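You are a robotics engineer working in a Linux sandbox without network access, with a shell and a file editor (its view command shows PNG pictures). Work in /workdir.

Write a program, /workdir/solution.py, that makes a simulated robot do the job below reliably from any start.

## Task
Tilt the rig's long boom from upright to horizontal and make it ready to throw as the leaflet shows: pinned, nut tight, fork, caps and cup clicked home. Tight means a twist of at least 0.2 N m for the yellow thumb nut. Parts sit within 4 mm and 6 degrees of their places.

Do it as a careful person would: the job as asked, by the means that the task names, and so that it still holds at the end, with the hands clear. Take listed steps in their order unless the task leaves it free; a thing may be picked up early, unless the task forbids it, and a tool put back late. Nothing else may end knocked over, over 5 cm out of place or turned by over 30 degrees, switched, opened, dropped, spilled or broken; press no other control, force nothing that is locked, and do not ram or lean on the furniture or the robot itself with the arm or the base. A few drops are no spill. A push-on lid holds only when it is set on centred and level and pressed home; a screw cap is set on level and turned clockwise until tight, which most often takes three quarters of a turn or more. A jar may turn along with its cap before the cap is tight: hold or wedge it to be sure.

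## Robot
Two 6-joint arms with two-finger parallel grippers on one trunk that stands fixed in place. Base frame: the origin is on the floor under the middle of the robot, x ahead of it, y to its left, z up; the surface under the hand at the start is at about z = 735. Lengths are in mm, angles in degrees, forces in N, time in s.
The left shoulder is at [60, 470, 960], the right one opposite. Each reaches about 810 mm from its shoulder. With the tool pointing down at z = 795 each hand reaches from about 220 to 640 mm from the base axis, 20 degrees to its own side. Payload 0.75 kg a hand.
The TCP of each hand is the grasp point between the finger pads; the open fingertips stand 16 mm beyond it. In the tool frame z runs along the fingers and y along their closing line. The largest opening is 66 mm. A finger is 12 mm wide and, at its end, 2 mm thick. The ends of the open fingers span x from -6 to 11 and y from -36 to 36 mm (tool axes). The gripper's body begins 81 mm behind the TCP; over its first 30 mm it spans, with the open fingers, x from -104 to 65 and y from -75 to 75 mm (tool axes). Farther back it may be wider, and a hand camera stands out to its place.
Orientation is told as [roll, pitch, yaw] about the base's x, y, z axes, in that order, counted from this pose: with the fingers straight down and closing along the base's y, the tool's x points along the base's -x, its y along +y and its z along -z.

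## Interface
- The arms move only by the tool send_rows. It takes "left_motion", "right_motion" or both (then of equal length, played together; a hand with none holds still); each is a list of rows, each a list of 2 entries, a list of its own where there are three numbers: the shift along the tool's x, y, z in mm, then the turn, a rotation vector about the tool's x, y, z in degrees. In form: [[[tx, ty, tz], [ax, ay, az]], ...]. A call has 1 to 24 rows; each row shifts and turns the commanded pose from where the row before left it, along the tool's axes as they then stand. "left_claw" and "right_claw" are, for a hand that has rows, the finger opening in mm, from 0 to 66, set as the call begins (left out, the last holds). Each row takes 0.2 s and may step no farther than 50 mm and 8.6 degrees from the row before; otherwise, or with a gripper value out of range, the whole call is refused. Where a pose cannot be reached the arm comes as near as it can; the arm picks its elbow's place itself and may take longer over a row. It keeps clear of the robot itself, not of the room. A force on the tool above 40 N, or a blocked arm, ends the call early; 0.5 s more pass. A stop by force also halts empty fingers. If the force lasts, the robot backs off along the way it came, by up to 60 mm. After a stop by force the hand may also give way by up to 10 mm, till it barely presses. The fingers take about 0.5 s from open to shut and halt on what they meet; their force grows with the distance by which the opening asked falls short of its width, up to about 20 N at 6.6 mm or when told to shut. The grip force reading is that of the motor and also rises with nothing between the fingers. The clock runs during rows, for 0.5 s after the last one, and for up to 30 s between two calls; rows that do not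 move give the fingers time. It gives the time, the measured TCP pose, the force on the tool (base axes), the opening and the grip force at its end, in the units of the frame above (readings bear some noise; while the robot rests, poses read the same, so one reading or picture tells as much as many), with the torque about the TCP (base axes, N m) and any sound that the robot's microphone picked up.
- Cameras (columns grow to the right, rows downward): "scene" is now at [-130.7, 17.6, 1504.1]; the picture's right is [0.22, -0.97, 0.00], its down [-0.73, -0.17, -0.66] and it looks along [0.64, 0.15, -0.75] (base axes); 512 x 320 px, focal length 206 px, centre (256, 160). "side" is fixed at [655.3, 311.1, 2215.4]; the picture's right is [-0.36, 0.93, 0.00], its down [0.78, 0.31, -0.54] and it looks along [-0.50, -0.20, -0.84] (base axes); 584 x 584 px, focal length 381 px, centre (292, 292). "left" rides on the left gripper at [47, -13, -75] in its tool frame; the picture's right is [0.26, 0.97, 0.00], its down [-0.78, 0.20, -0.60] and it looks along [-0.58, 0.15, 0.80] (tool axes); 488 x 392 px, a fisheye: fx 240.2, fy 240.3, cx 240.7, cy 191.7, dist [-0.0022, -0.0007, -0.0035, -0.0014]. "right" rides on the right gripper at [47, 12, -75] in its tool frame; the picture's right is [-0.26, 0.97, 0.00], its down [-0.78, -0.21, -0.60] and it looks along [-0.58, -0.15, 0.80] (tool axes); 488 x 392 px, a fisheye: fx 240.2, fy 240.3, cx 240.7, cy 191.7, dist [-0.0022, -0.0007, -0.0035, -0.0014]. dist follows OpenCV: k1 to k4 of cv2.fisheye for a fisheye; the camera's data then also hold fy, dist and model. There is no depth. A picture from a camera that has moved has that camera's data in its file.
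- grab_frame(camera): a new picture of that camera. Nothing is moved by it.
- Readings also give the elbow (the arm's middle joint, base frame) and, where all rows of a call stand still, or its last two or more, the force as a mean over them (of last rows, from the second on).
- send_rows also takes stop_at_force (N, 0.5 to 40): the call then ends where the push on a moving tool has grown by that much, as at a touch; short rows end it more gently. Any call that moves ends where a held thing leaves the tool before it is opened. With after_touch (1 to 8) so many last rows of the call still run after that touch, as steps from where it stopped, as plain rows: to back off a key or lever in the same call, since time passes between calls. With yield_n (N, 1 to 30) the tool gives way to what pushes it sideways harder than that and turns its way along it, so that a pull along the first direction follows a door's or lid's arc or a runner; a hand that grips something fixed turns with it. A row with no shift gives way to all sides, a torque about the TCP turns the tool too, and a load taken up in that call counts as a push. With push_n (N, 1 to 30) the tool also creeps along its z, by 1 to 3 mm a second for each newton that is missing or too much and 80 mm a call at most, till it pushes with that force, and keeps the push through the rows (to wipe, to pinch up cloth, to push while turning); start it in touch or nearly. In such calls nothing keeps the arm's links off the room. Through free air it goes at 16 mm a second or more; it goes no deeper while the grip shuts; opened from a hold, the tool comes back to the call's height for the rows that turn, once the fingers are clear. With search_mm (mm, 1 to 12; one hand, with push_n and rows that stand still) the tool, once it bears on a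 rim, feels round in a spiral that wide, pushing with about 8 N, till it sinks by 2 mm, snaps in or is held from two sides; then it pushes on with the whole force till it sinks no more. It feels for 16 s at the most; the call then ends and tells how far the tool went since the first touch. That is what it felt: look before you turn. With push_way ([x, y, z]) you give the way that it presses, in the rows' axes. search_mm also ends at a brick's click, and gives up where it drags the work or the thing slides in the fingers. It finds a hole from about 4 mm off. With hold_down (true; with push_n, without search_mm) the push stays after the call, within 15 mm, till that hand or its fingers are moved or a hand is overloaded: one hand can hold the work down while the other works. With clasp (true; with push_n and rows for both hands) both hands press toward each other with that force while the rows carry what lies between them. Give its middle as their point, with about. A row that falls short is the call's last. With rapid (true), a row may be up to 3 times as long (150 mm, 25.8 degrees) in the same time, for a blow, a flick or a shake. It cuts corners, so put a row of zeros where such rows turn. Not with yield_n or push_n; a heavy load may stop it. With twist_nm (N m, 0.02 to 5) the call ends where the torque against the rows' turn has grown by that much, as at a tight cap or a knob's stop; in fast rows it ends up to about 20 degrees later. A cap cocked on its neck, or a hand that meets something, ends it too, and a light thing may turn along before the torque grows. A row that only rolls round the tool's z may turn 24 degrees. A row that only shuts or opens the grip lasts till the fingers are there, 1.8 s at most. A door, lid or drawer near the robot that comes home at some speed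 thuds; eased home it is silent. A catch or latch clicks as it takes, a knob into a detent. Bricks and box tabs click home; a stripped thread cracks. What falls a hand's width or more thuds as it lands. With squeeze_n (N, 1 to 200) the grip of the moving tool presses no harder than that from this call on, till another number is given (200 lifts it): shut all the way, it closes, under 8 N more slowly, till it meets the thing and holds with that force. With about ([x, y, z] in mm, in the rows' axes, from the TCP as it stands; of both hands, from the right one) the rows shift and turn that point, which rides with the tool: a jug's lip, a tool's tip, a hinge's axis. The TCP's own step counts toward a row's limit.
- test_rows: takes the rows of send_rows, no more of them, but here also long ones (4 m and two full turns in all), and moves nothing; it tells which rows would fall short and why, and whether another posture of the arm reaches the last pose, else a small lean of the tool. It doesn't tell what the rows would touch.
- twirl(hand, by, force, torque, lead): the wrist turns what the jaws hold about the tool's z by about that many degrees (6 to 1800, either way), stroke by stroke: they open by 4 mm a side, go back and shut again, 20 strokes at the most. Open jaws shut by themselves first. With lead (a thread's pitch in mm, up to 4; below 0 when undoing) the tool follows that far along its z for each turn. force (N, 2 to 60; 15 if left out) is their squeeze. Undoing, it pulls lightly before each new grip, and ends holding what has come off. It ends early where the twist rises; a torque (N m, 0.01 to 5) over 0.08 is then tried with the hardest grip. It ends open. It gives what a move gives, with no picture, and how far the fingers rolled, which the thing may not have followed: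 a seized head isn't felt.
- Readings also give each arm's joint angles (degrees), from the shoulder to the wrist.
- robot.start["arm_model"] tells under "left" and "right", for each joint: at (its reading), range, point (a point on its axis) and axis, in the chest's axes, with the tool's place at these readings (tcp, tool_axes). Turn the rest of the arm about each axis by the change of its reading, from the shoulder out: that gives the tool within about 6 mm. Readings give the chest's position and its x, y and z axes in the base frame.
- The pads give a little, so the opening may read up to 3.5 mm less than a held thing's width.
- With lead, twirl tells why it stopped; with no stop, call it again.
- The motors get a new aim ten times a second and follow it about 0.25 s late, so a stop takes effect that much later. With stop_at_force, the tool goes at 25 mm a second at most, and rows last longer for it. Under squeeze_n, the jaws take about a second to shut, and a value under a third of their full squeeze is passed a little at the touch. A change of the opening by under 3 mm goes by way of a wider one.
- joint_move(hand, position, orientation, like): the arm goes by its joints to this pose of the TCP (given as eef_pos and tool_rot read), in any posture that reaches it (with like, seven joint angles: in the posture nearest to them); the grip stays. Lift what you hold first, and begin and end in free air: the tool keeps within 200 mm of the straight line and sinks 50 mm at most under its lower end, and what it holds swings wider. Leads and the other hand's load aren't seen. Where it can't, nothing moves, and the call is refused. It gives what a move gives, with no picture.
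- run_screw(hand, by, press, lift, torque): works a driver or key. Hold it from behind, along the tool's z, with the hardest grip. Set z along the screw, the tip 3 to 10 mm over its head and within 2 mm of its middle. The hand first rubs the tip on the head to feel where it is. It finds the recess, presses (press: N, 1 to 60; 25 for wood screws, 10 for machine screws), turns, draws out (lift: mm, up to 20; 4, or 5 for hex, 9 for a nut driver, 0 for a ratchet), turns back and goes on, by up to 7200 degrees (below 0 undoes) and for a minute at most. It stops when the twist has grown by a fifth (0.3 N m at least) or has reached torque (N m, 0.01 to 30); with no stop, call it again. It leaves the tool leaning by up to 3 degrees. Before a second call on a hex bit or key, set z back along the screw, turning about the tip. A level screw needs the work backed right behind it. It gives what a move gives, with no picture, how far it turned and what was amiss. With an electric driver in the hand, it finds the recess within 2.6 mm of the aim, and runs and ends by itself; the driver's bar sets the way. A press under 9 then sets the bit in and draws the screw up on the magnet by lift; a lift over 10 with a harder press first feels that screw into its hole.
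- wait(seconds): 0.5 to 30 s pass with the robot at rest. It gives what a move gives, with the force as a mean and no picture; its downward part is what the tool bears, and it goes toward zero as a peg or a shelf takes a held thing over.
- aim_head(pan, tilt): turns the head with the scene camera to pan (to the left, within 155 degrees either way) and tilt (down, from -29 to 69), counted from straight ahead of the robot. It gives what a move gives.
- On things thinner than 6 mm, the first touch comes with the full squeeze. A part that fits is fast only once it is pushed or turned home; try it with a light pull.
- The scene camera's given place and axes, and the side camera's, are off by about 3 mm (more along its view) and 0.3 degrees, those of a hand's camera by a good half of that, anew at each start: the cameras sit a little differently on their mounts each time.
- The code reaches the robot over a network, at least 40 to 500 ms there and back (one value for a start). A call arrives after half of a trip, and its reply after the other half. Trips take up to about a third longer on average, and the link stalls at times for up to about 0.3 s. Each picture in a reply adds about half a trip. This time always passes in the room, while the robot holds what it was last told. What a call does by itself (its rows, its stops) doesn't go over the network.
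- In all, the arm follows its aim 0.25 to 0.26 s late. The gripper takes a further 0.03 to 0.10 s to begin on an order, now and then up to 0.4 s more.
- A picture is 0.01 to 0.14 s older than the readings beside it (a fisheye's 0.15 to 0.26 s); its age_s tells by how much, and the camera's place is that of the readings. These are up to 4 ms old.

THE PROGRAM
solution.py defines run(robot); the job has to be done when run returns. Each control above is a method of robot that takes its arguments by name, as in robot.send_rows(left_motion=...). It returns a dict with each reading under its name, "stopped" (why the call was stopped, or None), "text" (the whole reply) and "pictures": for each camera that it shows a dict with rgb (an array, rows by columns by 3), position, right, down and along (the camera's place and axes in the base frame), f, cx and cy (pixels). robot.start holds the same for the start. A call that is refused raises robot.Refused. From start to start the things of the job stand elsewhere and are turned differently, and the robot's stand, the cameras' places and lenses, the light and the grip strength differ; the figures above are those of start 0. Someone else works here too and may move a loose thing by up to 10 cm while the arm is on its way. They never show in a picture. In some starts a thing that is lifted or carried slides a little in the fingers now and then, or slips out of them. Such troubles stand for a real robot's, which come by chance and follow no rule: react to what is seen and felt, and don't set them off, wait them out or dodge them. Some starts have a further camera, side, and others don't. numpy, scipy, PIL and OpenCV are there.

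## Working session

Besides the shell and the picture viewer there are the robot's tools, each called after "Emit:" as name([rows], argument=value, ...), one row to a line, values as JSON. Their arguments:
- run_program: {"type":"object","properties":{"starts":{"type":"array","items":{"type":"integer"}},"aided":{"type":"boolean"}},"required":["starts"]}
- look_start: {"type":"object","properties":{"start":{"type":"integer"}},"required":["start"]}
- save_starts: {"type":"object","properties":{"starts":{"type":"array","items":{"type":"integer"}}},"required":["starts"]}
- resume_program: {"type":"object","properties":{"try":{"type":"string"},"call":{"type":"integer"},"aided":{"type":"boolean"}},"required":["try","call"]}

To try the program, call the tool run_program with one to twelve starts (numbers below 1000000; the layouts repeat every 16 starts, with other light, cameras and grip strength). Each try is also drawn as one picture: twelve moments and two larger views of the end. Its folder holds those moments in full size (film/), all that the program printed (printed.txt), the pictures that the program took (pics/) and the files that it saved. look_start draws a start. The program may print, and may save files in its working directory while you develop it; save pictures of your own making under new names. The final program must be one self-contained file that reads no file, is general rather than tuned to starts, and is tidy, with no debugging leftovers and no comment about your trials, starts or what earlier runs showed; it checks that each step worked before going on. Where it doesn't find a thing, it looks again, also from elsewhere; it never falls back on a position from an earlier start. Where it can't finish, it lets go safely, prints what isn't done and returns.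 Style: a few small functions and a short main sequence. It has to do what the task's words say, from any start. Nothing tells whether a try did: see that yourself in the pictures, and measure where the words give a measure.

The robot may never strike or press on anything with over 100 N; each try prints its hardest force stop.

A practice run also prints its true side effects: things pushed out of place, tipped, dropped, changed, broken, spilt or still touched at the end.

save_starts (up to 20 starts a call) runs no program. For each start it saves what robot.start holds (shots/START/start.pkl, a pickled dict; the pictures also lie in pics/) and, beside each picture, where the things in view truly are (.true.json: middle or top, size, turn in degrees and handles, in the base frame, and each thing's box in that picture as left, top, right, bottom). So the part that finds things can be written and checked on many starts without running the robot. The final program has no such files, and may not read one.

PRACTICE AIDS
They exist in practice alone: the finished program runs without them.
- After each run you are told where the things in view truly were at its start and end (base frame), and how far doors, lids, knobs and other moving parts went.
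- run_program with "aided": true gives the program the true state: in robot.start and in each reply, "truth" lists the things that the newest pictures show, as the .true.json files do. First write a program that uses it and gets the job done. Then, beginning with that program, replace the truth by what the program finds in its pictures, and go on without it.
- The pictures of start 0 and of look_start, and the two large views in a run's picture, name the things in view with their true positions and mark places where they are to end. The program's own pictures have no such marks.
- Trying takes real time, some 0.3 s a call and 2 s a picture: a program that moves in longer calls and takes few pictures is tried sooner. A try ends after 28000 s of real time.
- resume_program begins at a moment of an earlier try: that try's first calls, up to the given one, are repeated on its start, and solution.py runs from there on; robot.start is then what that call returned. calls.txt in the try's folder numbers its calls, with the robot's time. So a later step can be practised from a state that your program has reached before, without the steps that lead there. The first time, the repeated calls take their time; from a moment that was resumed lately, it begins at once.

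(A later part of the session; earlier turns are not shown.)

```bash
cd /workdir/w/src; cat d_arm.py e_world.py
```

```text
from c_vision import *


# ---------------------------------------------------------------- the arms

LOW, HIGH = np.array([-120, -100, 17, -166, 13, -166]), np.array([120, 67, 168, 166, 122, 166])
STIFFNESS = np.array([43, 265, 227, 10, 37, 10.4])
STICK = np.array([0.12, 1.1, 0.45, 0.15, 0.18, 0.15])  # how far a joint's command leads before it moves
UPPER, CRANK, FORE, HAND = 300.0, 59.55, 300.0, 199.7
DOWN = np.diag([-1.0, 1.0, -1.0])
# The spread of an arm's errors: joint offsets, its base, the camera's mount, and what is left at one posture.
ERRORS = np.array([0.5, 0.5, 0.5, 2.4, 2, 2.6, 7, 7, 4, 0.35, 0.35, 1, 1.5, 1.5, 2.5, 0.18, 0.18, 0.18, 0.5, 0.5, 0.5, 0.15, 0.15, 0.15])


def spin(k, angles):
    """Turns about axis k, one for each angle."""
    c, s = np.cos(np.asarray(angles) * RAD), np.sin(np.asarray(angles) * RAD)
    R, i, j = np.zeros(c.shape + (3, 3)), (k + 1) % 3, (k + 2) % 3
    R[..., k, k], R[..., i, i], R[..., j, j], R[..., j, i], R[..., i, j] = 1, c, c, s, -s
    return R


def chain(shoulder, a):
    """The tool's pose at these joint angles, and a point on each joint's axis with its direction."""
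    about_z, about_y = spin(2, a), spin(1, a)
    upper = about_z[0] @ about_y[1]
    fore = upper @ about_y[2] @ about_z[3]
    R = fore @ about_y[4] @ about_z[5]
    elbow = shoulder + upper @ (CRANK, 0, UPPER)
    wrist = elbow + fore[:, 2] * FORE
    return (pose(wrist + R[:, 2] * HAND, R), np.array([shoulder, shoulder, elbow, wrist, wrist, wrist]),
            np.array([Z, upper[:, 1], upper[:, 1], fore[:, 2], fore[:, 1], R[:, 2]]))


def solve(shoulder, T):
    """The joint angles for one tool pose or many, elbow up and wrist unflipped; nan beyond the reach."""
    w = T[..., :3, 3] - T[..., :3, 2] * HAND - shoulder
    out, upper, crank = np.hypot(w[..., 0], w[..., 1]), np.hypot(UPPER, CRANK), np.arctan2(CRANK, UPPER)
    cosine = (out ** 2 + w[..., 2] ** 2 - upper ** 2 - FORE ** 2) / (2 * upper * FORE)
    bend = np.arccos(np.where(np.abs(cosine) < 1, cosine, np.nan))
    lift = np.arctan2(out, w[..., 2]) - np.arctan2(FORE * np.sin(bend), upper + FORE * np.cos(bend))
    waist = np.arctan2(w[..., 1], w[..., 0])
    M = np.swapaxes(spin(2, waist / RAD) @ spin(1, (lift + bend) / RAD), -1, -2) @ T[..., :3, :3]
    return np.stack([waist, lift - crank, bend + crank, np.arctan2(M[..., 1, 2], M[..., 0, 2]),
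                     np.arccos(np.clip(M[..., 2, 2], -1, 1)), np.arctan2(M[..., 2, 1], -M[..., 2, 0])], axis=-1) / RAD


def strain(a):
    """How awkward postures are; infinite outside the joints' ranges."""
    over = np.maximum([0, 0, 56, 0, 35, 0] - a, 0) * [0, 0, 1 / 16, 0, 1 / 14, 0]
    over += np.maximum(np.abs(a) - [80, 60, 150, 70, 110, 130], 0) / [30, 30, 20, 80, 20, 40]
    return np.where(np.all((a > LOW) & (a < HIGH), axis=-1), np.sum(over ** 2, axis=-1), np.inf)


class Trouble(Exception):
    """A step did not go as it should."""


class Arm:
    """An arm with its camera. It learns how its readings differ from the truth, and makes up for its joints' friction."""

    def __init__(self, robot, side):
        self.robot, self.side, self.sign = robot, side, -1 if side == "left" else 1
        self.shoulder = np.array([60, -470.0 * self.sign, 960])
        self.error, self.doubt = np.zeros(24), np.diag(ERRORS ** 2)
        self.way, self.trim, self.load = np.zeros(6), np.zeros((3, 6)), 0.0
        self.a = self.command = solve(self.shoulder, self.reported(robot.start))
        self.held, self.hold, self.in_hand, self.gripped = None, None, None, None
        self.sightings, self.snaps, self.pops, self.adrift = 0, 0, 0, True
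        self.body = Thing("hand", hand_shape(self.sign, 0))
        self.read(robot.start)
        self.view = View(robot.start["pictures"][side])
        self.mount = inv(self.reported(robot.start)) @ self.view.pose
        self.home = solve(self.shoulder, pose((270, -500 * self.sign, 1010), DOWN))

    def reported(self, reply):
        turned = Rotation.from_euler("xyz", reply[self.side + "_tool_rot"], degrees=True)
        return pose(reply[self.side + "_eef_pos"], turned.as_matrix() @ DOWN)

    def read(self, reply):
        self.reply, self.opening = reply, reply[self.side + "_opening"]
        heard = " ".join(line for line in reply["text"].splitlines() if line.startswith("heard"))
        self.snaps, self.pops = self.snaps + heard.count("snap"), self.pops + heard.count("pop")
        a, kept = solve(self.shoulder, self.reported(reply)), np.ones(24)
        kept[18:] = np.exp(-np.linalg.norm(a - self.a) / 40)
        self.a, self.error = a, self.error * kept
        self.doubt = self.doubt * np.outer(kept, kept) + np.diag((1 - kept ** 2) * ERRORS ** 2)

    def call(self, control, **options):
        try:
            self.read(getattr(self.robot, control)(**options))
        except self.robot.Refused as refusal:
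            raise Trouble(f"the {self.side} arm refused: {refusal}") from refusal

    def base(self, error):
        return shift(450, 0, TABLE) @ twist(error[6:12]) @ shift(-450, 0, -TABLE)

    def tool(self, a=None, error=None):
        """Where the tool truly is at these readings."""
        a, error = self.a if a is None else a, self.error if error is None else error
        return self.base(error) @ chain(self.shoulder, a + error[:6])[0] @ twist(error[18:])

    def lens(self, error=None):
        """The camera's pose in the tool's frame."""
        return self.mount @ twist((self.error if error is None else error)[12:18])

    def angles(self, T):
        """The readings at which the tool truly has this pose, or these poses."""
        return solve(self.shoulder, inv(self.base(self.error)) @ T @ inv(twist(self.error[18:]))) - self.error[:6]

    def learn(self, camera, terms, search, extra=()):
        """Fit the pose camera(error), and further unknowns with these spreads, to a picture; take the result into the errors.

        terms(pose) gives the fit's terms and search(spread) its starts. Returns the amount of edges found and the further unknowns.
        """
        guess = camera(self.error)
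        H = slope(lambda error: small_twist(inv(guess) @ camera(error)), self.error)
        spread = H @ self.doubt @ H.T
        weight = np.linalg.inv(block_diag(spread, *np.square(extra)))
        fits = [fit(terms(lambda x: guess @ twist(x)), weight, start, reaches) for start, reaches in search(spread)]
        x, told, share, amount = max(fits, key=lambda f: f[2] * f[3] - 0.5 * f[0] @ weight @ f[0], default=(0, 0, 0, 0))
        if share < 0.5 or amount < 40 or x @ weight @ x > 60:
            return 0.0, np.zeros(len(extra))
        gain = self.doubt @ H.T @ weight[:6, :6]
        self.error = self.error + gain @ x[:6]
        self.doubt = self.doubt - gain @ (spread - np.linalg.inv(told + weight)[:6, :6]) @ gain.T
        for _ in range(2):
            self.error = self.error + np.diag(ERRORS ** 2) @ H.T @ np.linalg.solve(
                H @ np.diag(ERRORS ** 2) @ H.T, small_twist(inv(camera(self.error)) @ guess @ twist(x)))
        return share * amount, x[6:]

    def learn_mount(self):
        """Find by the fingers' edges how the camera sits on the hand."""
        edges = finger_edges(self.opening)
        self.learn(self.lens, lambda lens: [(self.view, edges, lambda x: inv(lens(x)), lambda x: [])],
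                   lambda spread: [(np.zeros(6), (14, 8, 5, 3, 2))])
        self.aimed()

    def photo(self):
        """A picture taken at rest."""
        for _ in range(5):
            before = self.a
            self.call("wait", seconds=0.5)
            if np.abs(self.a - before).max() < 0.15:
                break
        self.view = View(self.robot.grab_frame(camera=self.side)["pictures"][self.side])
        return self.aimed()

    def aimed(self):
        """The last picture, with the camera's pose and the hand's parts as they are now believed."""
        self.view.pose, back = self.tool() @ self.lens(), inv(self.lens())
        self.view.fingers = [(finger_shape(round(self.opening)), back, 1.0)]
        if self.held:
            self.view.fingers.append((self.held.shape, back @ self.in_hand, 1.0))
        return self.view

    def bend(self, a, force):
        """How far the joints give under a force at the fingertips."""
        T, points, axes = chain(self.shoulder, a)
        return np.cross(axes, carry(T, (PAD, 0, 12)) - points) @ force / 1000 / STIFFNESS / RAD

    def lead(self, a, force=(0, 0, 0)):
        """How far the command must lie ahead of the joints to carry the arm, overcome friction and push with this force."""
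        T, points, axes = chain(self.shoulder, a)
        elbow, wrist, tip = (np.vstack([points[2:4], T[:3, 3]]) - self.shoulder) @ np.cross(axes[1], Z) / 1000
        sag = self.bend(a, np.add(force, Z * 9.81 * self.load)) + [0, -2.05 * (0.89 * elbow + 0.75 * wrist + 0.35 * tip), -0.35, 0, 0, 0]
        friction = np.array([0.15, 0.36 + 0.5 * abs(sag[1]), 0.42, 0.12, 0.18, 0.15])
        return sag + self.way * friction + self.trim[self.way.astype(int), range(6)]

    def rows(self, commands):
        """Rows that lead through these commands, and the command after each row."""
        rows, reached, last = [], [], self.command
        for command in commands:
            step = untwist(inv(chain(self.shoulder, last)[0]) @ chain(self.shoulder, command)[0])
            parts = int(max(np.linalg.norm(step[:3]) / 46, np.linalg.norm(step[3:]) / 8.2)) + 1
            for a in np.linspace(last, command, parts + 1)[1:]:
                step = untwist(inv(chain(self.shoulder, last)[0]) @ chain(self.shoulder, a)[0]).round(4)
                rows.append([step[:3].tolist(), step[3:].tolist()])
                reached.append(last := a)
        return rows, reached

    def send(self, commands, claw=None, **options):
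        rows, reached = self.rows(commands)
        if claw is not None:
            options[self.side + "_claw"] = float(claw)
        for first in range(0, len(rows), 24):
            self.call("send_rows", **{self.side + "_motion": rows[first:first + 24]}, **options)
            self.command = reached[first:first + 24][-1]
            if self.reply["stopped"] or "out of reach" in self.reply["text"]:
                self.command, self.adrift = self.a, True
                raise Trouble(f"the {self.side} arm stopped: {self.reply['stopped'] or 'out of reach'}")

    def follow(self, path, step=40.0, rest=0, **options):
        """Move through these postures, by at most step a row."""
        stations, ways, path = [], [], [self.a] + list(path)
        if np.isnan(path).any():
            raise Trouble(f"the {self.side} arm does not reach")
        for a, b in zip(path, path[1:]):
            self.way = np.where(np.abs(b - a) > 0.025, np.sign(b - a), self.way)
            move = untwist(inv(self.tool(a)) @ self.tool(b))
            parts = int(max(np.linalg.norm(move[:3]), 5.2 * np.linalg.norm(move[3:]), 4 * np.abs(b - a).max()) / step) + 1
            stations += list(np.linspace(a, b, parts + 1)[1 if stations else 0:])
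            ways += [self.way] * (len(stations) - len(ways))
        commands = []
        for a, self.way in zip(stations, ways):
            commands.append(a + self.lead(a))
        self.send(commands + commands[-1:] * rest, **options)

    def line(self, T, spacing=12.0):
        """Postures along the straight line to this pose."""
        now = self.tool()
        move = untwist(inv(now) @ T)
        shares = np.linspace(0, 1, int(np.linalg.norm(move[:3]) / spacing) + 2)[1:]
        path = self.angles(np.array([now @ twist(move * share) for share in shares]))
        if not np.all((path > LOW - 5) & (path < HIGH + 5)):
            raise Trouble(f"the {self.side} arm does not reach")
        return path

    def miss(self, T, point):
        """By how much a point of the tool has still to move for the tool to have this pose."""
        return carry(T, point) - carry(self.tool(), point)

    def anchor(self):
        """In free air, give the arm a command that is known exactly."""
        a, T = self.a, chain(self.shoulder, self.a)[0]
        turned = Rotation.from_matrix(T[:3, :3] @ DOWN).as_euler("xyz", degrees=True)
        self.call("joint_move", hand=self.side, position=T[:3, 3].tolist(), orientation=turned.tolist(), like=self.reply[self.side + "_joint angles"])
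        self.command, self.adrift = a, False

    def move(self, path, step=10.0, **options):
        """Follow a path in free air, and learn from where the joints come to rest."""
        start = self.a
        self.follow(path, step, rest=2, **options)
        slot, driven = (self.way.astype(int), range(6)), (path[-1] - start) * self.way > 0.3
        self.trim[slot] = np.clip(self.trim[slot] + 0.6 * driven * (path[-1] - self.a) * (not self.adrift), -1.5, 1.5)

    def nudge(self, point, d, way, wound):
        """Shift the command, without turning it, so that a point of the tool moves by d, above all across the way.

        wound tells how much of its lead each joint has taken up, from -1 to 1; its new value is returned.
        """
        (T, points, axes), aim, before = chain(self.shoulder, self.a), chain(self.shoulder, self.command)[0], self.a
        lever, rate = np.cross(axes, carry(T, point) - points) * RAD, slope(lambda t: solve(self.shoulder, moved(aim, t)), np.zeros(3))
        best, rng = d, np.random.default_rng(0)
        for spread in (3, 1, 0.3):
            tried = np.vstack([best, best + rng.normal(size=(400, 3)) * spread])
            lead = wound * STICK + tried @ rate.T
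            off = (lead - np.clip(lead, -STICK, STICK)) @ lever - d
            off -= 0.6 * np.outer(off @ way, way)
            best = tried[(np.sum(off ** 2, 1) + 0.01 * np.sum((tried - d) ** 2, 1)).argmin()]
        self.send([solve(self.shoulder, moved(aim, best))] * 2)
        went = self.a - before
        return np.where(np.abs(went) > 0.2, np.sign(went), np.clip(wound + (rate @ best - went) / STICK, -1, 1))

    def borne(self):
        """How hard the tool is pushed upward, friction in the joints included."""
        return self.reply[self.side + "_wrist_force"][2] + 9.81 * self.load

    def glide(self, T, point, way, stages, most=7.0):
        """Slide a point of the tool along its line to pose T, or till something clicks. Returns False if it is held back with the most force allowed.

        A stage tells how far short of T it ends, how near the line the point must be by then, and the longest step.
        """
        slack, waits, wound, snaps = 0.0, 0, 0.9 * self.way, self.snaps
        for short, within, pace in stages:
            while self.snaps == snaps:
                miss = self.miss(T, point)
                ahead, aside = miss @ way - short, miss - way * (miss @ way)
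                off, free = np.linalg.norm(aside), slack < max(most - 1, 6) and self.borne() < max(most - 2.5, 4.5)
                waiting = off > within + 0.3 * max(ahead, 0) and ahead > -1.5 and free and waits < 8
                if ahead < 0.5 and not waiting:
                    break
                if slack > (1.2 if self.borne() > most else 2 * most):
                    return False
                waits += waiting
                step = 0.3 if waiting else np.clip(0.6 * ahead, 1.5, pace)
                wound = self.nudge(point, way * step + aside * 0.8 * free * min(1, 3 / max(off, 0.1)), way, wound)
                gained = (miss - self.miss(T, point)) @ way
                slack = 0.0 if gained > max(0.6 * step, 0.3) else max(slack + step - max(gained, 0), 0)
        return True

    def press(self, point, way):
        """Push a point of the tool this way, harder and harder, till something clicks."""
        self.glide(moved(self.tool(), 8 * way), point, way, [(0, 3, 2.5)], 13)

    def relax(self, force=(0, 0, 0)):
        """Stop pushing on what the tool touches, or push with only this force."""
        self.way = np.zeros(6)
        aim = self.a + self.lead(self.a, force)
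        self.send([(self.command + aim) / 2, aim, aim])

    def seek(self, way):
        """Feel round on a rim for the hole in it. Returns whether the held thing sank into that."""
        along = way @ chain(self.shoulder, self.command)[0][:3, :3]
        self.call("send_rows", **{self.side + "_motion": [[[0, 0, 0], [0, 0, 0]]] * 2}, push_n=3, push_way=along.tolist(), search_mm=4)
        self.command, self.adrift = self.a, True
        return self.reply["stopped"] is not None

    def withdraw(self, d):
        self.follow(self.line(moved(self.tool(), d)), 8, rest=2)

    def wring(self):
        """Wind the wrist on in small steps for as long as the held thing resists. Returns the greatest twist, in N m."""
        twists = []
        while len(twists) < 2 or (max(twists) > 0.12 and len(twists) < 9):
            self.send([self.command + [0, 0, 0, 0, 0, 3]] * 2)
            twists.append(-np.dot(self.reply[self.side + "_wrist_torque"], self.tool()[:3, 2]))
        return max(twists)

    def lost_hold(self):
        return self.opening < self.held.holds[1][self.hold] - 5
from d_arm import *


# ---------------------------------------------------------------- what stands on the table

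CLEAR = 0.15  # the merit of a clear sighting
CLICKING = ("fork", "cap", "cup")
PLAY = (-0.15, 1.05)  # the tilts between which the pinned boom can swing
PEG = (0, -135.5, 10.1)  # the foot of the cup's peg on the extension
THREAD = 6.5  # how far the nut screws down


class World:
    """The rig, its surroundings and the parts, as far as they have been found."""

    def __init__(self, arms):
        self.rig, self.boom = Thing("rig", rig_shape()), boom()
        self.holder, self.leaflet = Thing("holder", holder_shape()), Thing("leaflet", leaflet_shape())
        self.stand = Thing("stand", Shape().box((120, 185), (-700, 700), (760, 835), drawn=False))
        self.stand.pose = SAME
        self.parts = kit()
        self.things = self.parts + [self.boom, self.rig, self.holder, self.leaflet, self.stand] + [arm.body for arm in arms]
        self.arms, self.rng = arms, np.random.default_rng(0)
        self.tilt, self.zone, self.range, self.tight, self.silent = 55.0, None, 590.0, False, 0

    def set_boom(self, tilt):
        tilt = np.clip(tilt, *PLAY) if self.parts[1].fixed else tilt
        for part in self.parts[2:]:
            if part.fixed:
                part.pose = self.boom_at(tilt) @ inv(self.boom.pose) @ part.pose
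        self.tilt, self.boom.pose = tilt, self.boom_at(tilt)

    def boom_at(self, tilt):
        return self.rig.pose @ shift(z=100) @ turn(X * -tilt)

    def seat(self, part):
        """A part's pose on the rig, the way it goes in, and how far it goes from first touch to home."""
        fork, _, extension, _, _, cup = self.parts[:6]
        k = sum(other.fixed for other in self.parts if other.name == part.name and other is not part)
        host, place, length = {
            "fork": (self.rig, (0, -100, 11), 11), "pin": (fork, (-26.4, 0, 100.4), 40), "extension": (self.boom, (0, -148, 5.9), 18.4),
            "cap": (self.boom, (0, -148 - 36 * k, 16), 8.3), "cup": (extension, PEG, 7.9), "ball": (cup, (0, 0, 40.6), 10),
            "disc": (self.boom, (0, 65, 9 + 11.9 * k), 48.2 - 11.9 * k), "nut": (self.boom, (0, 65, 44.7 + THREAD), 12.5 - THREAD)}[part.name]
        return host.pose @ pose(place), host.pose[:3, :3] @ (X if part.name == "pin" else -Z), length

    def foreseen(self, part):
        """The world as it will be when this part's turn comes."""
        later, earlier = copy.copy(self), self.parts[:self.parts.index(part)]
        later.things = [copy.copy(thing) if thing is self.boom or thing in earlier else thing for thing in self.things]
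        *later.parts, later.boom = later.things[:len(self.parts) + 1]
        later.set_boom(0)
        for other in later.parts[:len(earlier)]:
            if not other.fixed:
                other.pose, other.fixed = later.seat(other)[0], True
        return later

    def known(self, but=()):
        held = [arm.held for arm in self.arms]
        return [thing for thing in self.things if thing.pose is not None and thing not in but and thing not in held]

    def sure(self, but=()):
        return [thing for thing in self.known(but) if thing.fixed or thing.merit > 0.02]

    def taken(self, part, T):
        """Whether another part of its kind is at this pose already."""
        return any(other.name == part.name and np.linalg.norm(other.middle() - carry(T, part.shape.middle)) < part.shape.size
                   for other in self.known([part]))

    def loose(self):
        return [part for part in self.parts if not part.fixed and all(part is not arm.held for arm in self.arms)]

    def unsnapped(self):
        """How many of the parts on the rig that click home have not been heard to, or have been heard to pop out."""
        heard = sum(arm.snaps - arm.pops for arm in self.arms)
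        return sum(part.fixed and part.name in CLICKING for part in self.parts) - heard - self.silent

    def ceiling(self):
        """How high the table counts: as high as the fork while that has not been seen clearly."""
        return TABLE + max([0] + [100 for part in self.loose() if part.name == "fork" and part.merit < CLEAR])

    def blockers(self, camera, point, size, but=()):
        """The things that may hide what lies within size of a point, with their poses in the camera's frame."""
        eye, back = camera[:3, 3], inv(camera)
        sight = np.linspace(eye, point, 30)
        spare = size + np.linalg.norm(point - eye) / 58
        return [(thing.shape, back @ thing.pose, -0.3) for thing in self.sure(but)
                if thing.shape.gap(carry(inv(thing.pose), sight)).min() < spare]

    def gap(self, shape, T, but=(), enough=25.0, table=True):
        """How far a shape at pose T is from the table and the things on it."""
        least, middle = min(enough, (shape.points @ T[2, :3]).min() + T[2, 3] - TABLE if table else enough), carry(T, shape.middle)
        for thing in self.known(but):
            if np.linalg.norm(thing.middle() - middle) < shape.size + thing.shape.size + least:
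                least = min(least, apart(shape, thing.shape, inv(T) @ thing.pose, max(least, 0)))
        return least

    def room(self, arm, a, opening, but=(), enough=25.0, table=True):
        """How far the arm at this posture, with what it holds, is from everything else."""
        T, joints, hand = arm.tool(a), chain(arm.shoulder, a)[1], hand_shape(arm.sign, round(opening))
        least = self.gap(hand, T, but, enough, False)
        if table:
            least = min(least, (hand.points @ T[2, :3]).min() + T[2, 3] - self.ceiling())
        if arm.held and arm.held not in but:
            least = self.gap(arm.held.shape, T @ arm.in_hand, but, least, table)
        fore = np.linspace(joints[2], joints[3], 10)
        tall = [thing.shape.gap(carry(inv(thing.pose), fore)).min() - 38 for thing in self.known(but) if thing.shape.size > 100]
        return min([least] + tall)

    def ground(self, point):
        """The height of what bears a thing at this place."""
        on = [thing.shape.gap(carry(inv(thing.pose), [[*point[:2], TABLE + 4]]))[0] < 0
              for thing in (self.rig, self.holder) if thing.pose is not None]
        return TABLE + 8 * any(on)

    def in_zone(self, points, margin=0.0):
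        """Which points lie over the working part of the table."""
        return (points[..., :2] @ self.zone[:, :2].T + self.zone[:, 2]).max(axis=-1) < -margin


def clear(world, arm, path, opening, margin, grace):
    """Whether the arm keeps this margin along a path; for some stations near its ends, what the ends leave."""
    ends = [min(margin, world.room(arm, a, opening) - 2) for a in (path[0], path[-1])]
    stations = []
    for a, b in zip(path, path[1:]):
        stations += list(np.linspace(a, b, int(np.abs(b - a) @ [9, 9, 7, 3, 4, 2] / 16) + 2)[1:])
    for k in np.random.default_rng(0).permutation(len(stations)):
        need = min(margin, ends[0] + 2 * max(k - grace, 0), ends[1] + 2 * max(len(stations) - 1 - k - grace, 0))
        if world.room(arm, stations[k], opening, enough=need + 1) < need:
            return False
    return True


def route(world, arm, goal, opening):
    """Postures that lead to the goal through free air."""
    rng, start = np.random.default_rng(1), arm.a
    raised = [[a] + [arm.angles(moved(T, d)) for d in (Z * 50, Z * 110, Z * 180, (-70, 0, 50), (-110, 0, 130), -50 * T[:3, 2])]
              for a, T in ((start, arm.tool()), (goal, arm.tool(goal)))]
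    paths = [[start, a, b, goal] for a in raised[0] for b in raised[1]]
    for _ in range(150):
        a, b = (ends[rng.integers(7)] for ends in raised)
        paths.append([start, a, a + (b - a) * rng.random(6) + rng.normal(size=6) * [12, 14, 14, 15, 15, 15] - [0, 15, 0, 0, 0, 0], b, goal])
    paths = [np.array(path) for path in paths if np.all(np.isfinite(strain(np.array([a for a in path if a is not start]))))]
    paths.sort(key=lambda path: np.sum(np.linalg.norm(np.diff(path, axis=0) * [2, 2, 2, 1, 1, 0.7], axis=1)))
    for (margin, grace), path in itertools.product(((24, 0), (24, 7), (12, 7), (5, 12)), paths):
        path = path[np.r_[True, np.abs(np.diff(path, axis=0)).max(axis=1) > 0]]
        if len(path) > 1 and clear(world, arm, path, opening, margin, grace):
            return path[1:]
    raise Trouble(f"no free way for the {arm.side} arm")
```

```bash
cd /workdir/w/src; cat b_models.py g_plan.py; cat ../hook.py ../exp.py
```

```text
from a_geom import *


# ---------------------------------------------------------------- the kit and the hands
# The rig's frame lies on the table under the pivot, and the boom's at the pivot; the long arm points along -y.
# A colour is (log red / green, log blue / green) in a picture balanced on the table's wood.

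WOOD, BLACK, GREY, WHITE = (0.18, -0.29), (0.06, -0.1), (0.04, -0.07), (0.04, -0.11)
SAME = np.eye(4)
SPECK = Shape().box((-2, 2), (-2, 2), (-2, 2), drawn=False)
PAD = 4.2  # the middle of the finger pads, along the tool's x


def rig_shape():
    s = Shape().box((-41.8, 41.8), (-184.9, 75), (0, 8), 0.5, corner=2)
    s.holes([(x, 50 - 10 * k, 8) for x in (-34, 34) for k in range(22)], Z, 2.35)
    for x, y in itertools.product((-30, 30), (65, -175)):
        s.circle(np.array([x, y, 9.5]), Z, 3.65, 0.5)
    s.box((-16.3, 16.3), (-112.3, -87.7), (7, 22), 1)
    for g in (-1, 1):
        s.line((g * 8.3, -104.3, 22), (g * 8.3, -95.7, 22), Z, -g * X, mark=1)
        s.line((-7.3, -100 + g * 5.3, 22), (7.3, -100 + g * 5.3, 22), Z, -g * Y, mark=1)
    for g in (-1, 1):
        s.box((g * 13.9, g * 22.1), (-6.2, 6.2), (7, 114), 0.8, corner=5)
        s.box((g * 13, g * 22), (-55, 55), (8, 21), drawn=False)
        for h in (-1, 1):
            foot, top = np.array([0, h * 40, 13.1]), np.array([0, h * 6, 71.5])
            s.box((g * 22, g * 30.1), (-4.9, 4.9), (-5, 72.6), 0.8, moved(between(Z, top - foot), foot), corner=5)
    return s.rod((-13, 0, 100), (13, 0, 100), 10, drawn=False)


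def boom_shape():
    s = Shape().box((-8, 8), (-192.8, 82), (-5.9, 5.9), 0.8, corner=3)
    for g in (-1, 1):
        s.holes([(g * 8, 10 * k - 0.4, 0) for k in range(-18, 8)], g * X, 2.4)
    for y in (-148, -184):
        s.rod((0, y, 5.9), (0, y, 24.3), 2.75, (None, 0.5))
    return s.rod((0, 65, 5.9), (0, 65, 9), 12).rod((0, 65, 9), (0, 65, 57.2), 3.75, (None, 0.3))


def holder_shape():
    s = Shape().box((-29, 29), (-72, 69), (0, 8), 0.5).box((-16, 16), (-53, -29), (8, 23), 0.8)
    return s.rod((0, 32, 8), (0, 32, 12), 17, (None, 0.3)).holes([(0, 32, 12)], Z, 14)


def leaflet_shape():
    s = Shape().hull([(x, y, z) for x, z in ((0, 0), (132, 267), (193, 0)) for y in (-210, 210)])
    foot, top, front = np.array([0, 210, 1]), np.array([66, 210, 133]), unit((-2, 0, 1))
    for g in (-1, 1):
        s.line(foot * [1, g, 1], top * [1, g, 1], front, unit(g * Y - 3 * front))
    return s.line(foot * [1, -1, 1], foot, front, unit(-Z - 3 * front))


def fork_shape():
    s = Shape((-0.38, -0.16)).box((-7.7, 7.7), (-4.8, 4.8), (0, 11.5), 0.5).box((-9, 9), (-9.05, 9.05), (10.6, 83.9), 0.8)
    for g in (-1, 1):
        s.holes([(g * 9, 0, 19.7 + 10 * k) for k in range(5)], g * X, 2.35)
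    for g in (-1, 1):
        s.box((g * 9.1, g * 16.4), (-9.05, 9.05), (69.8, 111), 1.2)
        s.holes([(g * 16.4, 0, 100.4)], g * X, 3.1).holes([(g * 9.1, 0, 100.4)], -g * X, 3.1)
    return s


def pin_shape():
    s = Shape((0.76, -0.2)).box((-10, 10), (-9, 9), (-9, 9), 3)
    return s.rod((10, 0, 0), (47.3, 0, 0), 2.85, (None, None)).ball((47.3, 0, 0), 2.85)


def extension_shape():
    s = Shape(WHITE).box((-8.8, 8.8), (-148, 9.3), (0, 10.1), 0.6, corner=4)
    for z, normal in ((10.1, Z), (0, -Z)):
        s.holes([(0, 0, z), (0, -36, z)], normal, 3.25).holes([(0, -51.2 - 10 * k, z) for k in range(8)], normal, 2.55)
    return s.rod((0, -135.5, 10.1), (0, -135.5, 18), 2.9, (None, 0.5))


def round_shape(colour, radius, height, bevel, bore=None):
    s = Shape(colour).rod((0, 0, 0), (0, 0, height), radius, bevel)
    return s.holes([(0, 0, height)], Z, bore) if bore else s


def finger_edges(opening):
    """The fingers' sharp edges in the tool's frame."""
    s = Shape().hull(np.vstack([np.eye(3), -np.ones(3)]) - 300 * Z)
    far, near, tip = np.array([-1.2, -0.1, 16.4]), np.array([8.2, 3.2, 16.4]), np.array([10, 0, 16.4])
    lines = [(far, (-27.4, 7.2, -56), 0.03, 0.85, (-0.1, -1, 0.1), (-1, 0, 0.35)),
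             (near, (18.8, 25.6, -36), 0.03, 0.8, (1, 0, 0.16), (0, 1, 0.4)), (far, tip, 0.1, 0.9, -Y, Z)]
    for g, (a, b, begin, end, one, other) in itertools.product((-1, 1), lines):
        mirror = np.array([1, g, 1])
        s.line(*((a + (b - a) * t + Y * opening / 2) * mirror for t in (begin, end)), unit(one) * mirror, unit(other) * mirror)
    return s


def add_fingers(s, opening):
    blade = [(x, y, 16) for x in (-1, 10) for y in (0, 2.5)] + [(19, 5, -36), (19, 25.6, -36)]
    blade += [(x, y, -56) for x in (-27.4, 19) for y in (7.2, 25.6)]
    root = [(x, y, z) for x, z in ((18, -36), (25, -43), (28, -50), (27, -58), (22, -81), (-26, -81), (-27, -56)) for y in (6.5, 25.6)]
    for g, corners in itertools.product((-1, 1), (blade, root)):
        s.hull((corners + Y * opening / 2) * [1, g, 1])
    return s


@functools.lru_cache(None)
def finger_shape(opening):
    """What the hand hides from its own camera."""
    return add_fingers(Shape(), opening).box((-60, -30), (-300, 300), (-111, -54), drawn=False)


@functools.lru_cache(None)
def hand_shape(sign, opening):
    s = add_fingers(Shape(), opening)
    for box in (((-24, 26), (-75, 75), (-111, -78)), ((-105, -20), (-25, 25), (-136, -98)),
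                ((20, 66), (0, 26 * sign), (-100, -70)), ((-32, 32), (-32, 32), (-225, -111))):
        s.box(*box, drawn=False)
    return s


class Thing:
    """Something on the table. A part also has ways to rest, turns that leave it alike, and places to grip it.

    A grip is a point, the closing line, the width there and a cost. The nose is the point that enters its seat first.
    """

    def __init__(self, name, shape, rests=(SAME,), twins=(SAME,), grips=(), mass=0.02, nose=(0, 0, 0)):
        self.name, self.shape, self.mass, self.nose = name, shape, mass, np.array(nose, float)
        self.twins, self.grips, self.round = np.array(twins), grips, len(twins) > 4
        self.rests = [moved(T, -Z * carry(T, shape.points)[:, 2].min()) for T in rests]
        self.pose, self.fixed, self.merit, self.last = None, shape.colour is None, 0.0, None

    def middle(self):
        return carry(self.pose, self.shape.middle)

    def lose(self):
        """Keep only where it was last."""
        if self.pose is not None:
            self.last, self.pose, self.fixed, self.merit = self.middle(), None, False, 0.0

    def holds(self):
        """Every way to hold it: the tool's poses in its frame, the widths and the costs."""
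        found = []
        for (point, line, width, cost), a, (depth, shallow) in itertools.product(
                self.grips, range(0, 360, 15), ((11, 0), (7, 0.1), (4.5, 0.3), (3, 0.9))):
            T = pose(point) @ between(Y, line) @ turn(Y * a) @ shift(-PAD, 0, depth - 16)
            if min(apart(hand_shape(sign, round(width) + 4), self.shape, inv(T), 2) for sign in (-1, 1)) > 0.5:
                found.append((T, width, cost + shallow))
        return [np.array(column) for column in zip(*found)]


def boom():
    return Thing("boom", boom_shape(), grips=[((0, -y, 0), g * line, width, (170 - y) / 200) for y in (60, 130, 166) for g in (-1, 1)
                                              for line, width in ((X, 16), (Z, 11.8))])


def joint(width):
    """What lies stacked on the boom, as something to pinch from below and above."""
    return Thing("joint", SPECK, twins=[turn(Y * a) for a in (0, -10, 10)], grips=[((-3, 0, 0), g * Z, width, 0) for g in (-1, 1)])


def kit():
    """The loose parts, in the leaflet's order."""
    spun = [turn(Z * a) for a in range(0, 360, 15)]
    side, over = turn(X * 90), turn(X * 180)
    fork = Thing("fork", fork_shape(), (SAME, side, turn(Y * 82.8)), (SAME, turn(Z * 180)), [
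        ((0, 0, 77), Y, 18, 0), ((0, 0, 55), Y, 18, 0), ((0, 0, 52), X, 18, 0), ((0, 0, 80), X, 33, 0.1), ((0, 0, 101), X, 33, 0.5)], 0.04)
    pin = Thing("pin", pin_shape(), (SAME, turn(Y * -90)), [turn(X * a) for a in range(0, 360, 90)], [((-1, 0, 0), Y, 18, 0)], nose=(50, 0, 0))
    extension = Thing("extension", extension_shape(), (SAME, turn(Y * 90), turn(Y * -90), turn(X * -3.1) @ turn(Y * 180)), nose=(0, -18, 0),
                      grips=[((0, y, z), g * X, 17.6, cost) for y, cost in ((-18, 0.8), (-45, 0), (-70, 0.3), (-100, 1.5))
                             for z in (6, 8) for g in (-1, 1)])
    cap = round_shape(BLACK, 7.4, 14, (0.3, 1.7))
    caps = [Thing("cap", cap, (SAME, side), spun, [((0, 0, 8), Y, 15, 0)]) for _ in range(2)]
    cup = round_shape((0.46, 0.16), 23, 24, (0.5, 0.5), 20).holes([(0, 0, 9.8)], Z, 3.35)
    cup = Thing("cup", cup, (SAME, over, side), spun, [((0, 0, 14), Y, 46, 0)])
    disc = round_shape(GREY, 25, 11.9, (0.7, 0.7), 4.75)
    discs = [Thing("disc", disc, (SAME,), spun, [((0, 0, 7), Y, 50, 0)], 0.15) for _ in range(3)]
    nut = Thing("nut", round_shape((0.2, -0.95), 12.8, 15, (0.8, 0.8), 4.4), (SAME, side), spun, [((0, 0, 9), Y, 25, 0)])
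    ball = Thing("ball", Shape((0.6, -0.74)).ball((0, 0, 0), 26), (SAME,), spun, [((0, 0, 0), Y, 52, 0)])
    return [fork, pin, extension, *caps, cup, *discs, nut, ball]
from f_see import *


# ---------------------------------------------------------------- choosing how to hold a part

class Site:
    """The postures in which an arm can hold a part at a pose, by hold and twin, and what each costs.

    The part leaves or comes by the shift out; the open hand goes along its fingers. The camera should show the marks.
    """

    def __init__(self, world, arm, part, T, out=Z * 30, spare=20, marks=None):
        self.world, self.arm, self.part, self.pose, self.out, self.marks = world, arm, part, T, out, marks
        self.openings = np.minimum(part.holds[1] + spare, 66)
        self.tools = T @ part.twins @ part.holds[0][:, None]
        self.postures = arm.angles(self.tools)
        self.costs = np.where(T[2, 3] - self.extent(-Z) > TABLE + 1.2, strain(self.postures), np.inf)
        self.checked = np.zeros(self.costs.shape, bool)

    def extent(self, way):
        """How far the hand stands out this way from the part."""
        corners = hand_shape(self.arm.sign, round(self.openings.max())).points
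        return (way @ self.tools[..., :3, :3] @ corners[ConvexHull(corners).vertices].T).max(axis=-1) + (self.tools - self.pose)[..., :3, 3] @ way

    def confirm(self, hold):
        """Whether the cheapest posture for this hold has been checked for room already; if not, it is now."""
        k = hold, self.costs[hold].argmin()
        if self.checked[k]:
            return True
        T, cost = self.tools[k], 0.0
        for tool, wanted in ((T, 7), (moved(T, self.out), 7), (T @ shift(z=-20), 7), (T @ shift(z=-45), 12)):
            a = self.arm.angles(tool)
            room = self.world.room(self.arm, a, self.openings[hold], [self.part], 13, table=False) if np.isfinite(strain(a)) else -1
            cost = max(cost, (max(wanted - room, 0) / 4) ** 2 + 0.3 * strain(a)) if room > 0.8 else np.inf
            if cost == np.inf:
                break
        if self.marks is not None and cost < np.inf:
            cost += max(1.5 - 5 * outlook(self.world, self.arm, self.arm.angles(moved(T, self.out)), self.marks).mean(), 0)
        self.costs[k] += cost
        self.checked[k] = True
        return False

    def tool(self, hold):
        return self.tools[hold, self.costs[hold].argmin()]


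def common_hold(part, sites, worst=12.0, extra=0.0):
    """The cheapest hold that serves at all these sites, and its cost."""
    while True:
        costs = part.holds[2] + extra + sum(site.costs.min(axis=1) for site in sites)
        hold = costs.argmin()
        if costs[hold] > worst:
            return None, np.inf
        if all(site.confirm(hold) for site in sites):
            return hold, costs[hold]


def seat_sites(world, part):
    """A part's seat for either arm. The cup's hand has to leave room for the other, which clamps the extension."""
    (seat, way, length), marks = world.seat(part), carry(world.rig.pose, world.rig.shape.points[::25])
    sites, inward = [Site(world, arm, part, seat, -way * (length + 24), 10, marks) for arm in world.arms], world.rig.pose[:3, 1]
    if part.name == "cup":
        sites = [min(sites, key=lambda site: site.arm.shoulder @ inward)]
        sites[0].costs += np.maximum(sites[0].extent(inward) - 80, 0) / 15
    return sites


def leanings(part):
    """The cost of each hold at the seat: the camera should see the pin's shaft and look down at the rest."""
    tools = part.holds[0]
    sight = unit(part.nose - (tools @ (47, 0, -75, 1))[:, :3])
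    if part.name == "pin":
        return 20 * np.maximum(sight[:, 0] - 0.86, 0) + np.maximum(0.7 - sight[:, 0], 0)
    return (1 - sight[:, 2] ** 2) * (0.6 if part.name in ("fork", "ball") else 2) + (1 + tools[:, 2, 2]) * (3 if part.name in ("disc", "nut") else 1)


def direct(part, T, seats, worst=12.0):
    """The best way to take a part from pose T to one of its seat's sites: the cost, the hold and the two sites."""
    plans = []
    for seat in seats:
        start = Site(seat.world, seat.arm, part, T)
        hold, cost = common_hold(part, (start, seat), worst, leanings(part))
        plans.append((cost, hold, start, seat))
        worst = min(worst, cost)
    return min(plans, key=lambda plan: plan[0])


def bare_spots(world, part):
    """Poses on bare table, in front of the rig and clear of everything, at which a part might be set down."""
    points = table_grid(15).reshape(-1, 3)
    local = carry(inv(world.rig.pose), points)
    points = points[world.in_zone(points, 55) & (local[:, 0] < -80) & (local[:, 1] > -450) & (np.abs(points[:, 1]) < 330)]
    for point in world.rng.permutation(np.vstack([points, points])):
        rest = part.rests[0 if world.rng.random() < 0.7 else world.rng.integers(len(part.rests))]
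        T = turn(Z * world.rng.uniform(0, 360)) @ rest
        T = moved(T, point - carry(T, part.shape.middle) * [1, 1, 0])
        if world.in_zone(carry(T, part.shape.points), 25).all() and world.gap(part.shape, T, [part], 35, table=False) >= 30:
            yield T


def relay(world, part, seats):
    """The best way to set a part down where a hand can take it on to its seat: the cost in all, the hold and the two sites."""
    starts, best = [Site(world, arm, part, part.pose) for arm in world.arms], (np.inf, None, None, None)
    for T in itertools.islice(bare_spots(world, part), 40):
        for start in starts:
            goal = Site(world, start.arm, part, T, spare=12)
            hold, cost = common_hold(part, (start, goal), min(best[0], 12))
            if hold is not None:
                cost += min(direct(part, T, seats, min(best[0] - cost, 12))[0], 20) + (T[2, 2] < 0.9)
                best = min(best, (cost, hold, start, goal), key=lambda plan: plan[0])
    return best
"debug hooks: wrap functions of the src modules"
import sys,time,pickle,copy,os,re,traceback
sys.path[:0]=['/workdir/w','/workdir/w/src']
import numpy as np, cv2
from dev import Log
MODS=[]
def wrap(name,after=None,before=None):
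    mods=[m for n,m in sys.modules.items() if re.match(r'[a-z]_[a-z]+$',n) and hasattr(m,name) and '/w/src' in getattr(m,'__file__','')]
    f=getattr(mods[0],name)
    def g(*a,**k):
        t=time.time(); c=before(*a,**k) if before else None
        r=f(*a,**k)
        if after: after(r,time.time()-t,c,*a,**k)
        return r
    for m in mods: setattr(m,name,g)
OUT=[None]
def say(*a):
    if OUT[0] is None: OUT[0]=open('trace.txt','a')
    print(*a,file=OUT[0],flush=True)
N=[0]; WORLD=[None]
def overlay(world,arm,tag='',view=None):
    import f_see as S
    from mod1 import draw
    from PIL import Image
    v=view or arm.view; B=S.inv(v.pose); N[0]+=1; f=v.fingers
    items=[(t.shape,B@t.pose,[(o.shape,B@o.pose,-.3) for o in world.known([t,world.stand])]) for t in world.known([world.stand])]
    im=(255*(np.clip(v.rgb,0,255)/255)**.8).astype(np.uint8); im=cv2.resize(im,None,fx=2,fy=2,interpolation=cv2.INTER_CUBIC)
    def dots(sh,T,bl,col):
        for u in S.Trace(v,sh,T,bl,0).pixels: cv2.circle(im,tuple(np.round(((u+.5)*2-.5)*8).astype(int)),5,col,-1,cv2.LINE_AA,3)
    for sh,T,bl in items: dots(sh,T,bl,(0,255,0))
    if arm and arm.held:
        v.fingers=f[:1]; dots(arm.held.shape,S.inv(arm.lens())@arm.in_hand,[],(0,255,255)); v.fingers=f
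    Image.fromarray(im[::-1,::-1] if v.dist is not None else im).save(f'o{N[0]:03d}.jpg',quality=88); return N[0]
import h_work as _S
ARMK=('error','doubt','way','trim','load','a','command','mount','in_hand','gripped','sightings','opening','adrift','hold','snaps','pops')
def checkpoint(name,world,extra=None,quiet=False):
    R=world.arms[0].robot; n=len(R.log)-1+R.__dict__.get('offset',0)
    st=dict(things=[(t.pose,t.fixed,t.merit) for t in world.things],tilt=world.tilt,zone=world.zone,call=n,extra=extra,
            arms=[({k:getattr(a,k,None) for k in ARMK},world.things.index(a.held) if a.held else None) for a in world.arms])
    pickle.dump(st,open(f'cp_{name}.pkl','wb'))
    if not quiet: say('== checkpoint',name,'call',n)
def start_no(): return int(re.search(r'start(\d+)',os.getcwd()).group(1))
def restore(robot,run,start,name):
    st=pickle.load(open(f'/workdir/runs/{run:03d}_start{start}/cp_{name}.pkl','rb'))
    class R: Refused=Exception
    R.start=pickle.load(open(f'/workdir/shots/{start%16}/start.pkl','rb'))
    W=_S.World([_S.Arm(R,x) for x in ('left','right')])
    for t,(p,f,m) in zip(W.things,st['things']): t.pose,t.fixed,t.merit=p,f,m
    W.tilt,W.zone=st['tilt'],st['zone']
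    for a,(d,h) in zip(W.arms,st['arms']):
        a.__dict__.update(d); a.robot=robot; a.held=None if h is None else W.things[h]
    if robot is not None: robot.offset=st['call']
    return W,st['extra']
def wrap_method(cls,name,after=None,before=None):
    f=getattr(cls,name)
    def g(*a,**k):
        t=time.time(); c=before(*a,**k) if before else None
        r=f(*a,**k)
        if after: after(r,time.time()-t,c,*a,**k)
        return r
    setattr(cls,name,g)
def notes(text): return [l for l in text.split('\n') if l and not l.startswith(('t:','left_','right_','chest','head','stops so far','left joints','right joints'))]
def standard(S):
    S.print=lambda *a: (say('!!!',*a),print(*a))
    from sv import true_parts
    def looked(r,dt,c,world,arm,parts=(),afresh=None):
        tp=true_parts(start_no(),world); WORLD[0]=world
        say('look',arm.side,overlay(world,arm) if not arm.held else '','%.1fs'%dt,arm.a.round(),' '.join('%s%s %.2f:%.0f'%(p.name[:3],'*'*(p in r),p.merit,min([np.linalg.norm(p.middle()-q) for n,q,y in tp if n==p.name]+[999])) for p in parts if p.pose is not None))
    wrap('look',looked)
    wrap('locate',lambda r,dt,c,world,arm: checkpoint('v%d'%(N[0]+1),world,(arm.side,len(arm.robot.log)-1),True))
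    wrap('locate',lambda r,dt,c,world,arm: say(' locate %.0f'%r,S.untwist(S.inv(c)@arm.view.pose).round(1),'tilt %.2f'%world.tilt),lambda world,arm:arm.view.pose.copy())
    wrap('feel',lambda r,dt,c,arm: say(' feel',overlay(WORLD[0],arm),S.untwist(S.inv(S.PADS)@arm.in_hand@S.inv(arm.gripped)@S.PADS).round(1),'%.0f/%.0f'%r[0][:2],'%.0f/%.0f'%max(x[:2] for x in r[1]),'SLID'*(arm.in_hand is not r[0][2])))
    wrap('refit',lambda r,dt,c,world,arm,part,T,*a: say(' refit',part.name,S.untwist(S.inv(T)@r[0]).round(1),'%.2f %.2f %.0f'%r[1:]))
    wrap('pick',None,lambda world,arm,part,hold,tool: say('pick',part.name,arm.side,S.untwist(part.holds[0][hold]).round(),arm.angles(tool).round()))
    wrap('relay',lambda r,dt,c,world,part,*a: say('relay',part.name,'%.1f'%r[0],'%.0fs'%dt))
    def followed(r,dt,c,arm,path,step=40,*a,**k):
        T=arm.tool(path[-1]); rp=arm.reply
        say('   mv',(T[:3,3]-c[:3,3]).round(1),'miss',arm.miss(T,(4,0,12)).round(1),'dq',np.array2string(path[-1]-arm.a,precision=2),arm.way.astype(int),'F',rp[arm.side+'_wrist_force'],'o',arm.opening,*notes(arm.reply['text']))
    wrap_method(S.Arm,'follow',followed,lambda arm,*a,**k: arm.tool())
    G=[None]
    def glide0(arm,T,point,way,short,*a): G[0]=(T,point,way); say('  glide',short[0][0],arm.miss(T,point).round(1),'rot',S.untwist(S.inv(arm.tool())@T)[3:].round(1))
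    wrap_method(S.Arm,'glide',lambda r,*a,**k: say('  glide ->',r),glide0)
    wrap_method(S.Arm,'nudge',lambda r,dt,c,arm,p,d,*a: say('    n',d.round(1),arm.miss(*G[0][:2]).round(1),'%.0f'%arm.borne(),*notes(arm.reply['text'])))
    wrap_method(S.Arm,'press',lambda r,dt,c,arm,*a: say('   pressed',(arm.tool()[:3,3]-c).round(1),arm.reply[arm.side+'_wrist_force'],'o',arm.opening),lambda arm,*a:arm.tool()[:3,3])
    wrap_method(S.Arm,'relax',lambda r,dt,c,arm,*a: say('   relax',(arm.tool()[:3,3]-c).round(1),arm.reply[arm.side+'_wrist_force'],'o',arm.opening,*notes(arm.reply['text'])),lambda arm,*a:arm.tool()[:3,3])
    wrap_method(S.Arm,'seek',lambda r,dt,c,arm,*a: say('   seek',arm.miss(*G[0][:2]).round(1),'%.0fs'%(arm.reply['t']-c),arm.reply[arm.side+'_wrist_force'],*[l[:110] for l in notes(arm.reply['text'])]),lambda arm,*a: arm.reply['t'])
    def wrung(r,dt,c,arm):
        say('  wring %.2f'%r,'lag %.1f'%(arm.command-arm.a)[5],'j6 %.0f'%arm.a[5],'o',arm.opening,arm.reply[arm.side+'_wrist_force'],*notes(arm.reply['text']))
    wrap_method(S.Arm,'wring',wrung)
    def called(r,dt,c,arm,control,**k):
        if 'heard' in arm.reply['text']: say('  HEARD',arm.side,[l for l in arm.reply['text'].split('\n') if l.startswith('heard')],k.get(arm.side+'_claw'),arm.opening)
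        if arm.reply['stopped']: say('  STOP',arm.side,control,arm.a.round(),arm.reply[arm.side+'_wrist_force'],arm.reply[arm.side+'_wrist_torque'],arm.reply['stopped'][:130])
    wrap_method(S.Arm,'call',called)
    def tried(r,dt,c,world,step,*things):
        if step is not S.bring_forward: checkpoint(step.__name__+''.join(str(world.parts.index(t)) for t in things),world,quiet=True)
        say('== end',r,'t %.0f'%max(a.reply['t'] for a in world.arms),'call',len(world.arms[0].robot.log)-1,'tilt %.1f'%world.tilt); world.arms[0].robot.save()
    wrap('attempt',tried,lambda world,step,*things: say('#####',step.__name__,*[t.name for t in things]))
    init=S.Trouble.__init__
    def troubled(self,*a): say('  TROUBLE',*a); init(self,*a)
    S.Trouble.__init__=troubled
    for n in ('reach_for','grip','line_up','lead_in','let_go','set_down','put_aside','pinch'):
        if hasattr(S,n): wrap(n,lambda r,dt,c,*a,n=n,**k: say('<',n,r if np.ndim(r)==0 else np.round(r,1) if np.ndim(r)==1 else '','%.0fs'%dt),lambda *a,n=n,**k: say('>',n))

def revisit(run,start,n):
    "the world as it was just after locating picture n, and the arm"
    W,(side,i)=restore(None,run,start,f'v{n}'); arm=W.arms[side=='right']
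    L=pickle.load(open(f'/workdir/runs/{run:03d}_start{start}/log.pkl','rb')); arm.view=_S.View(L[i][2]['pictures'][side])
    for a in W.arms: a.aimed()
    return W,arm
import sys; sys.path[:0]=['/workdir/w','/workdir/w/src']
from hook import *
import h_work as S
from h_work import *
standard(S)
def tr(robot,tag=''):
    r=robot.grab_frame(camera='scene'); out=[]
    for t in r.get('truth',[]):
        if any(k in t['name'] for k in ('cup','ext','cap','rig boom')): out.append('%s %s %s'%(t['name'].split()[-1][:4],t.get('centre'),{k:v for k,v in t.items() if k not in('name','centre','size','box','foot_top_z','yaw')}))
    say('      TRUE',tag,*out)
def resumed(robot,run,name):
    W,_=restore(robot,run,start_no(),name); WORLD[0]=W
    for a in W.arms: a.snaps0=a.snaps; a.read(robot.start); a.snaps=a.snaps0; a.view=None
    for a in W.arms: a.view=View(robot.grab_frame(camera=a.side)['pictures'][a.side]); a.aimed()
    return W
```

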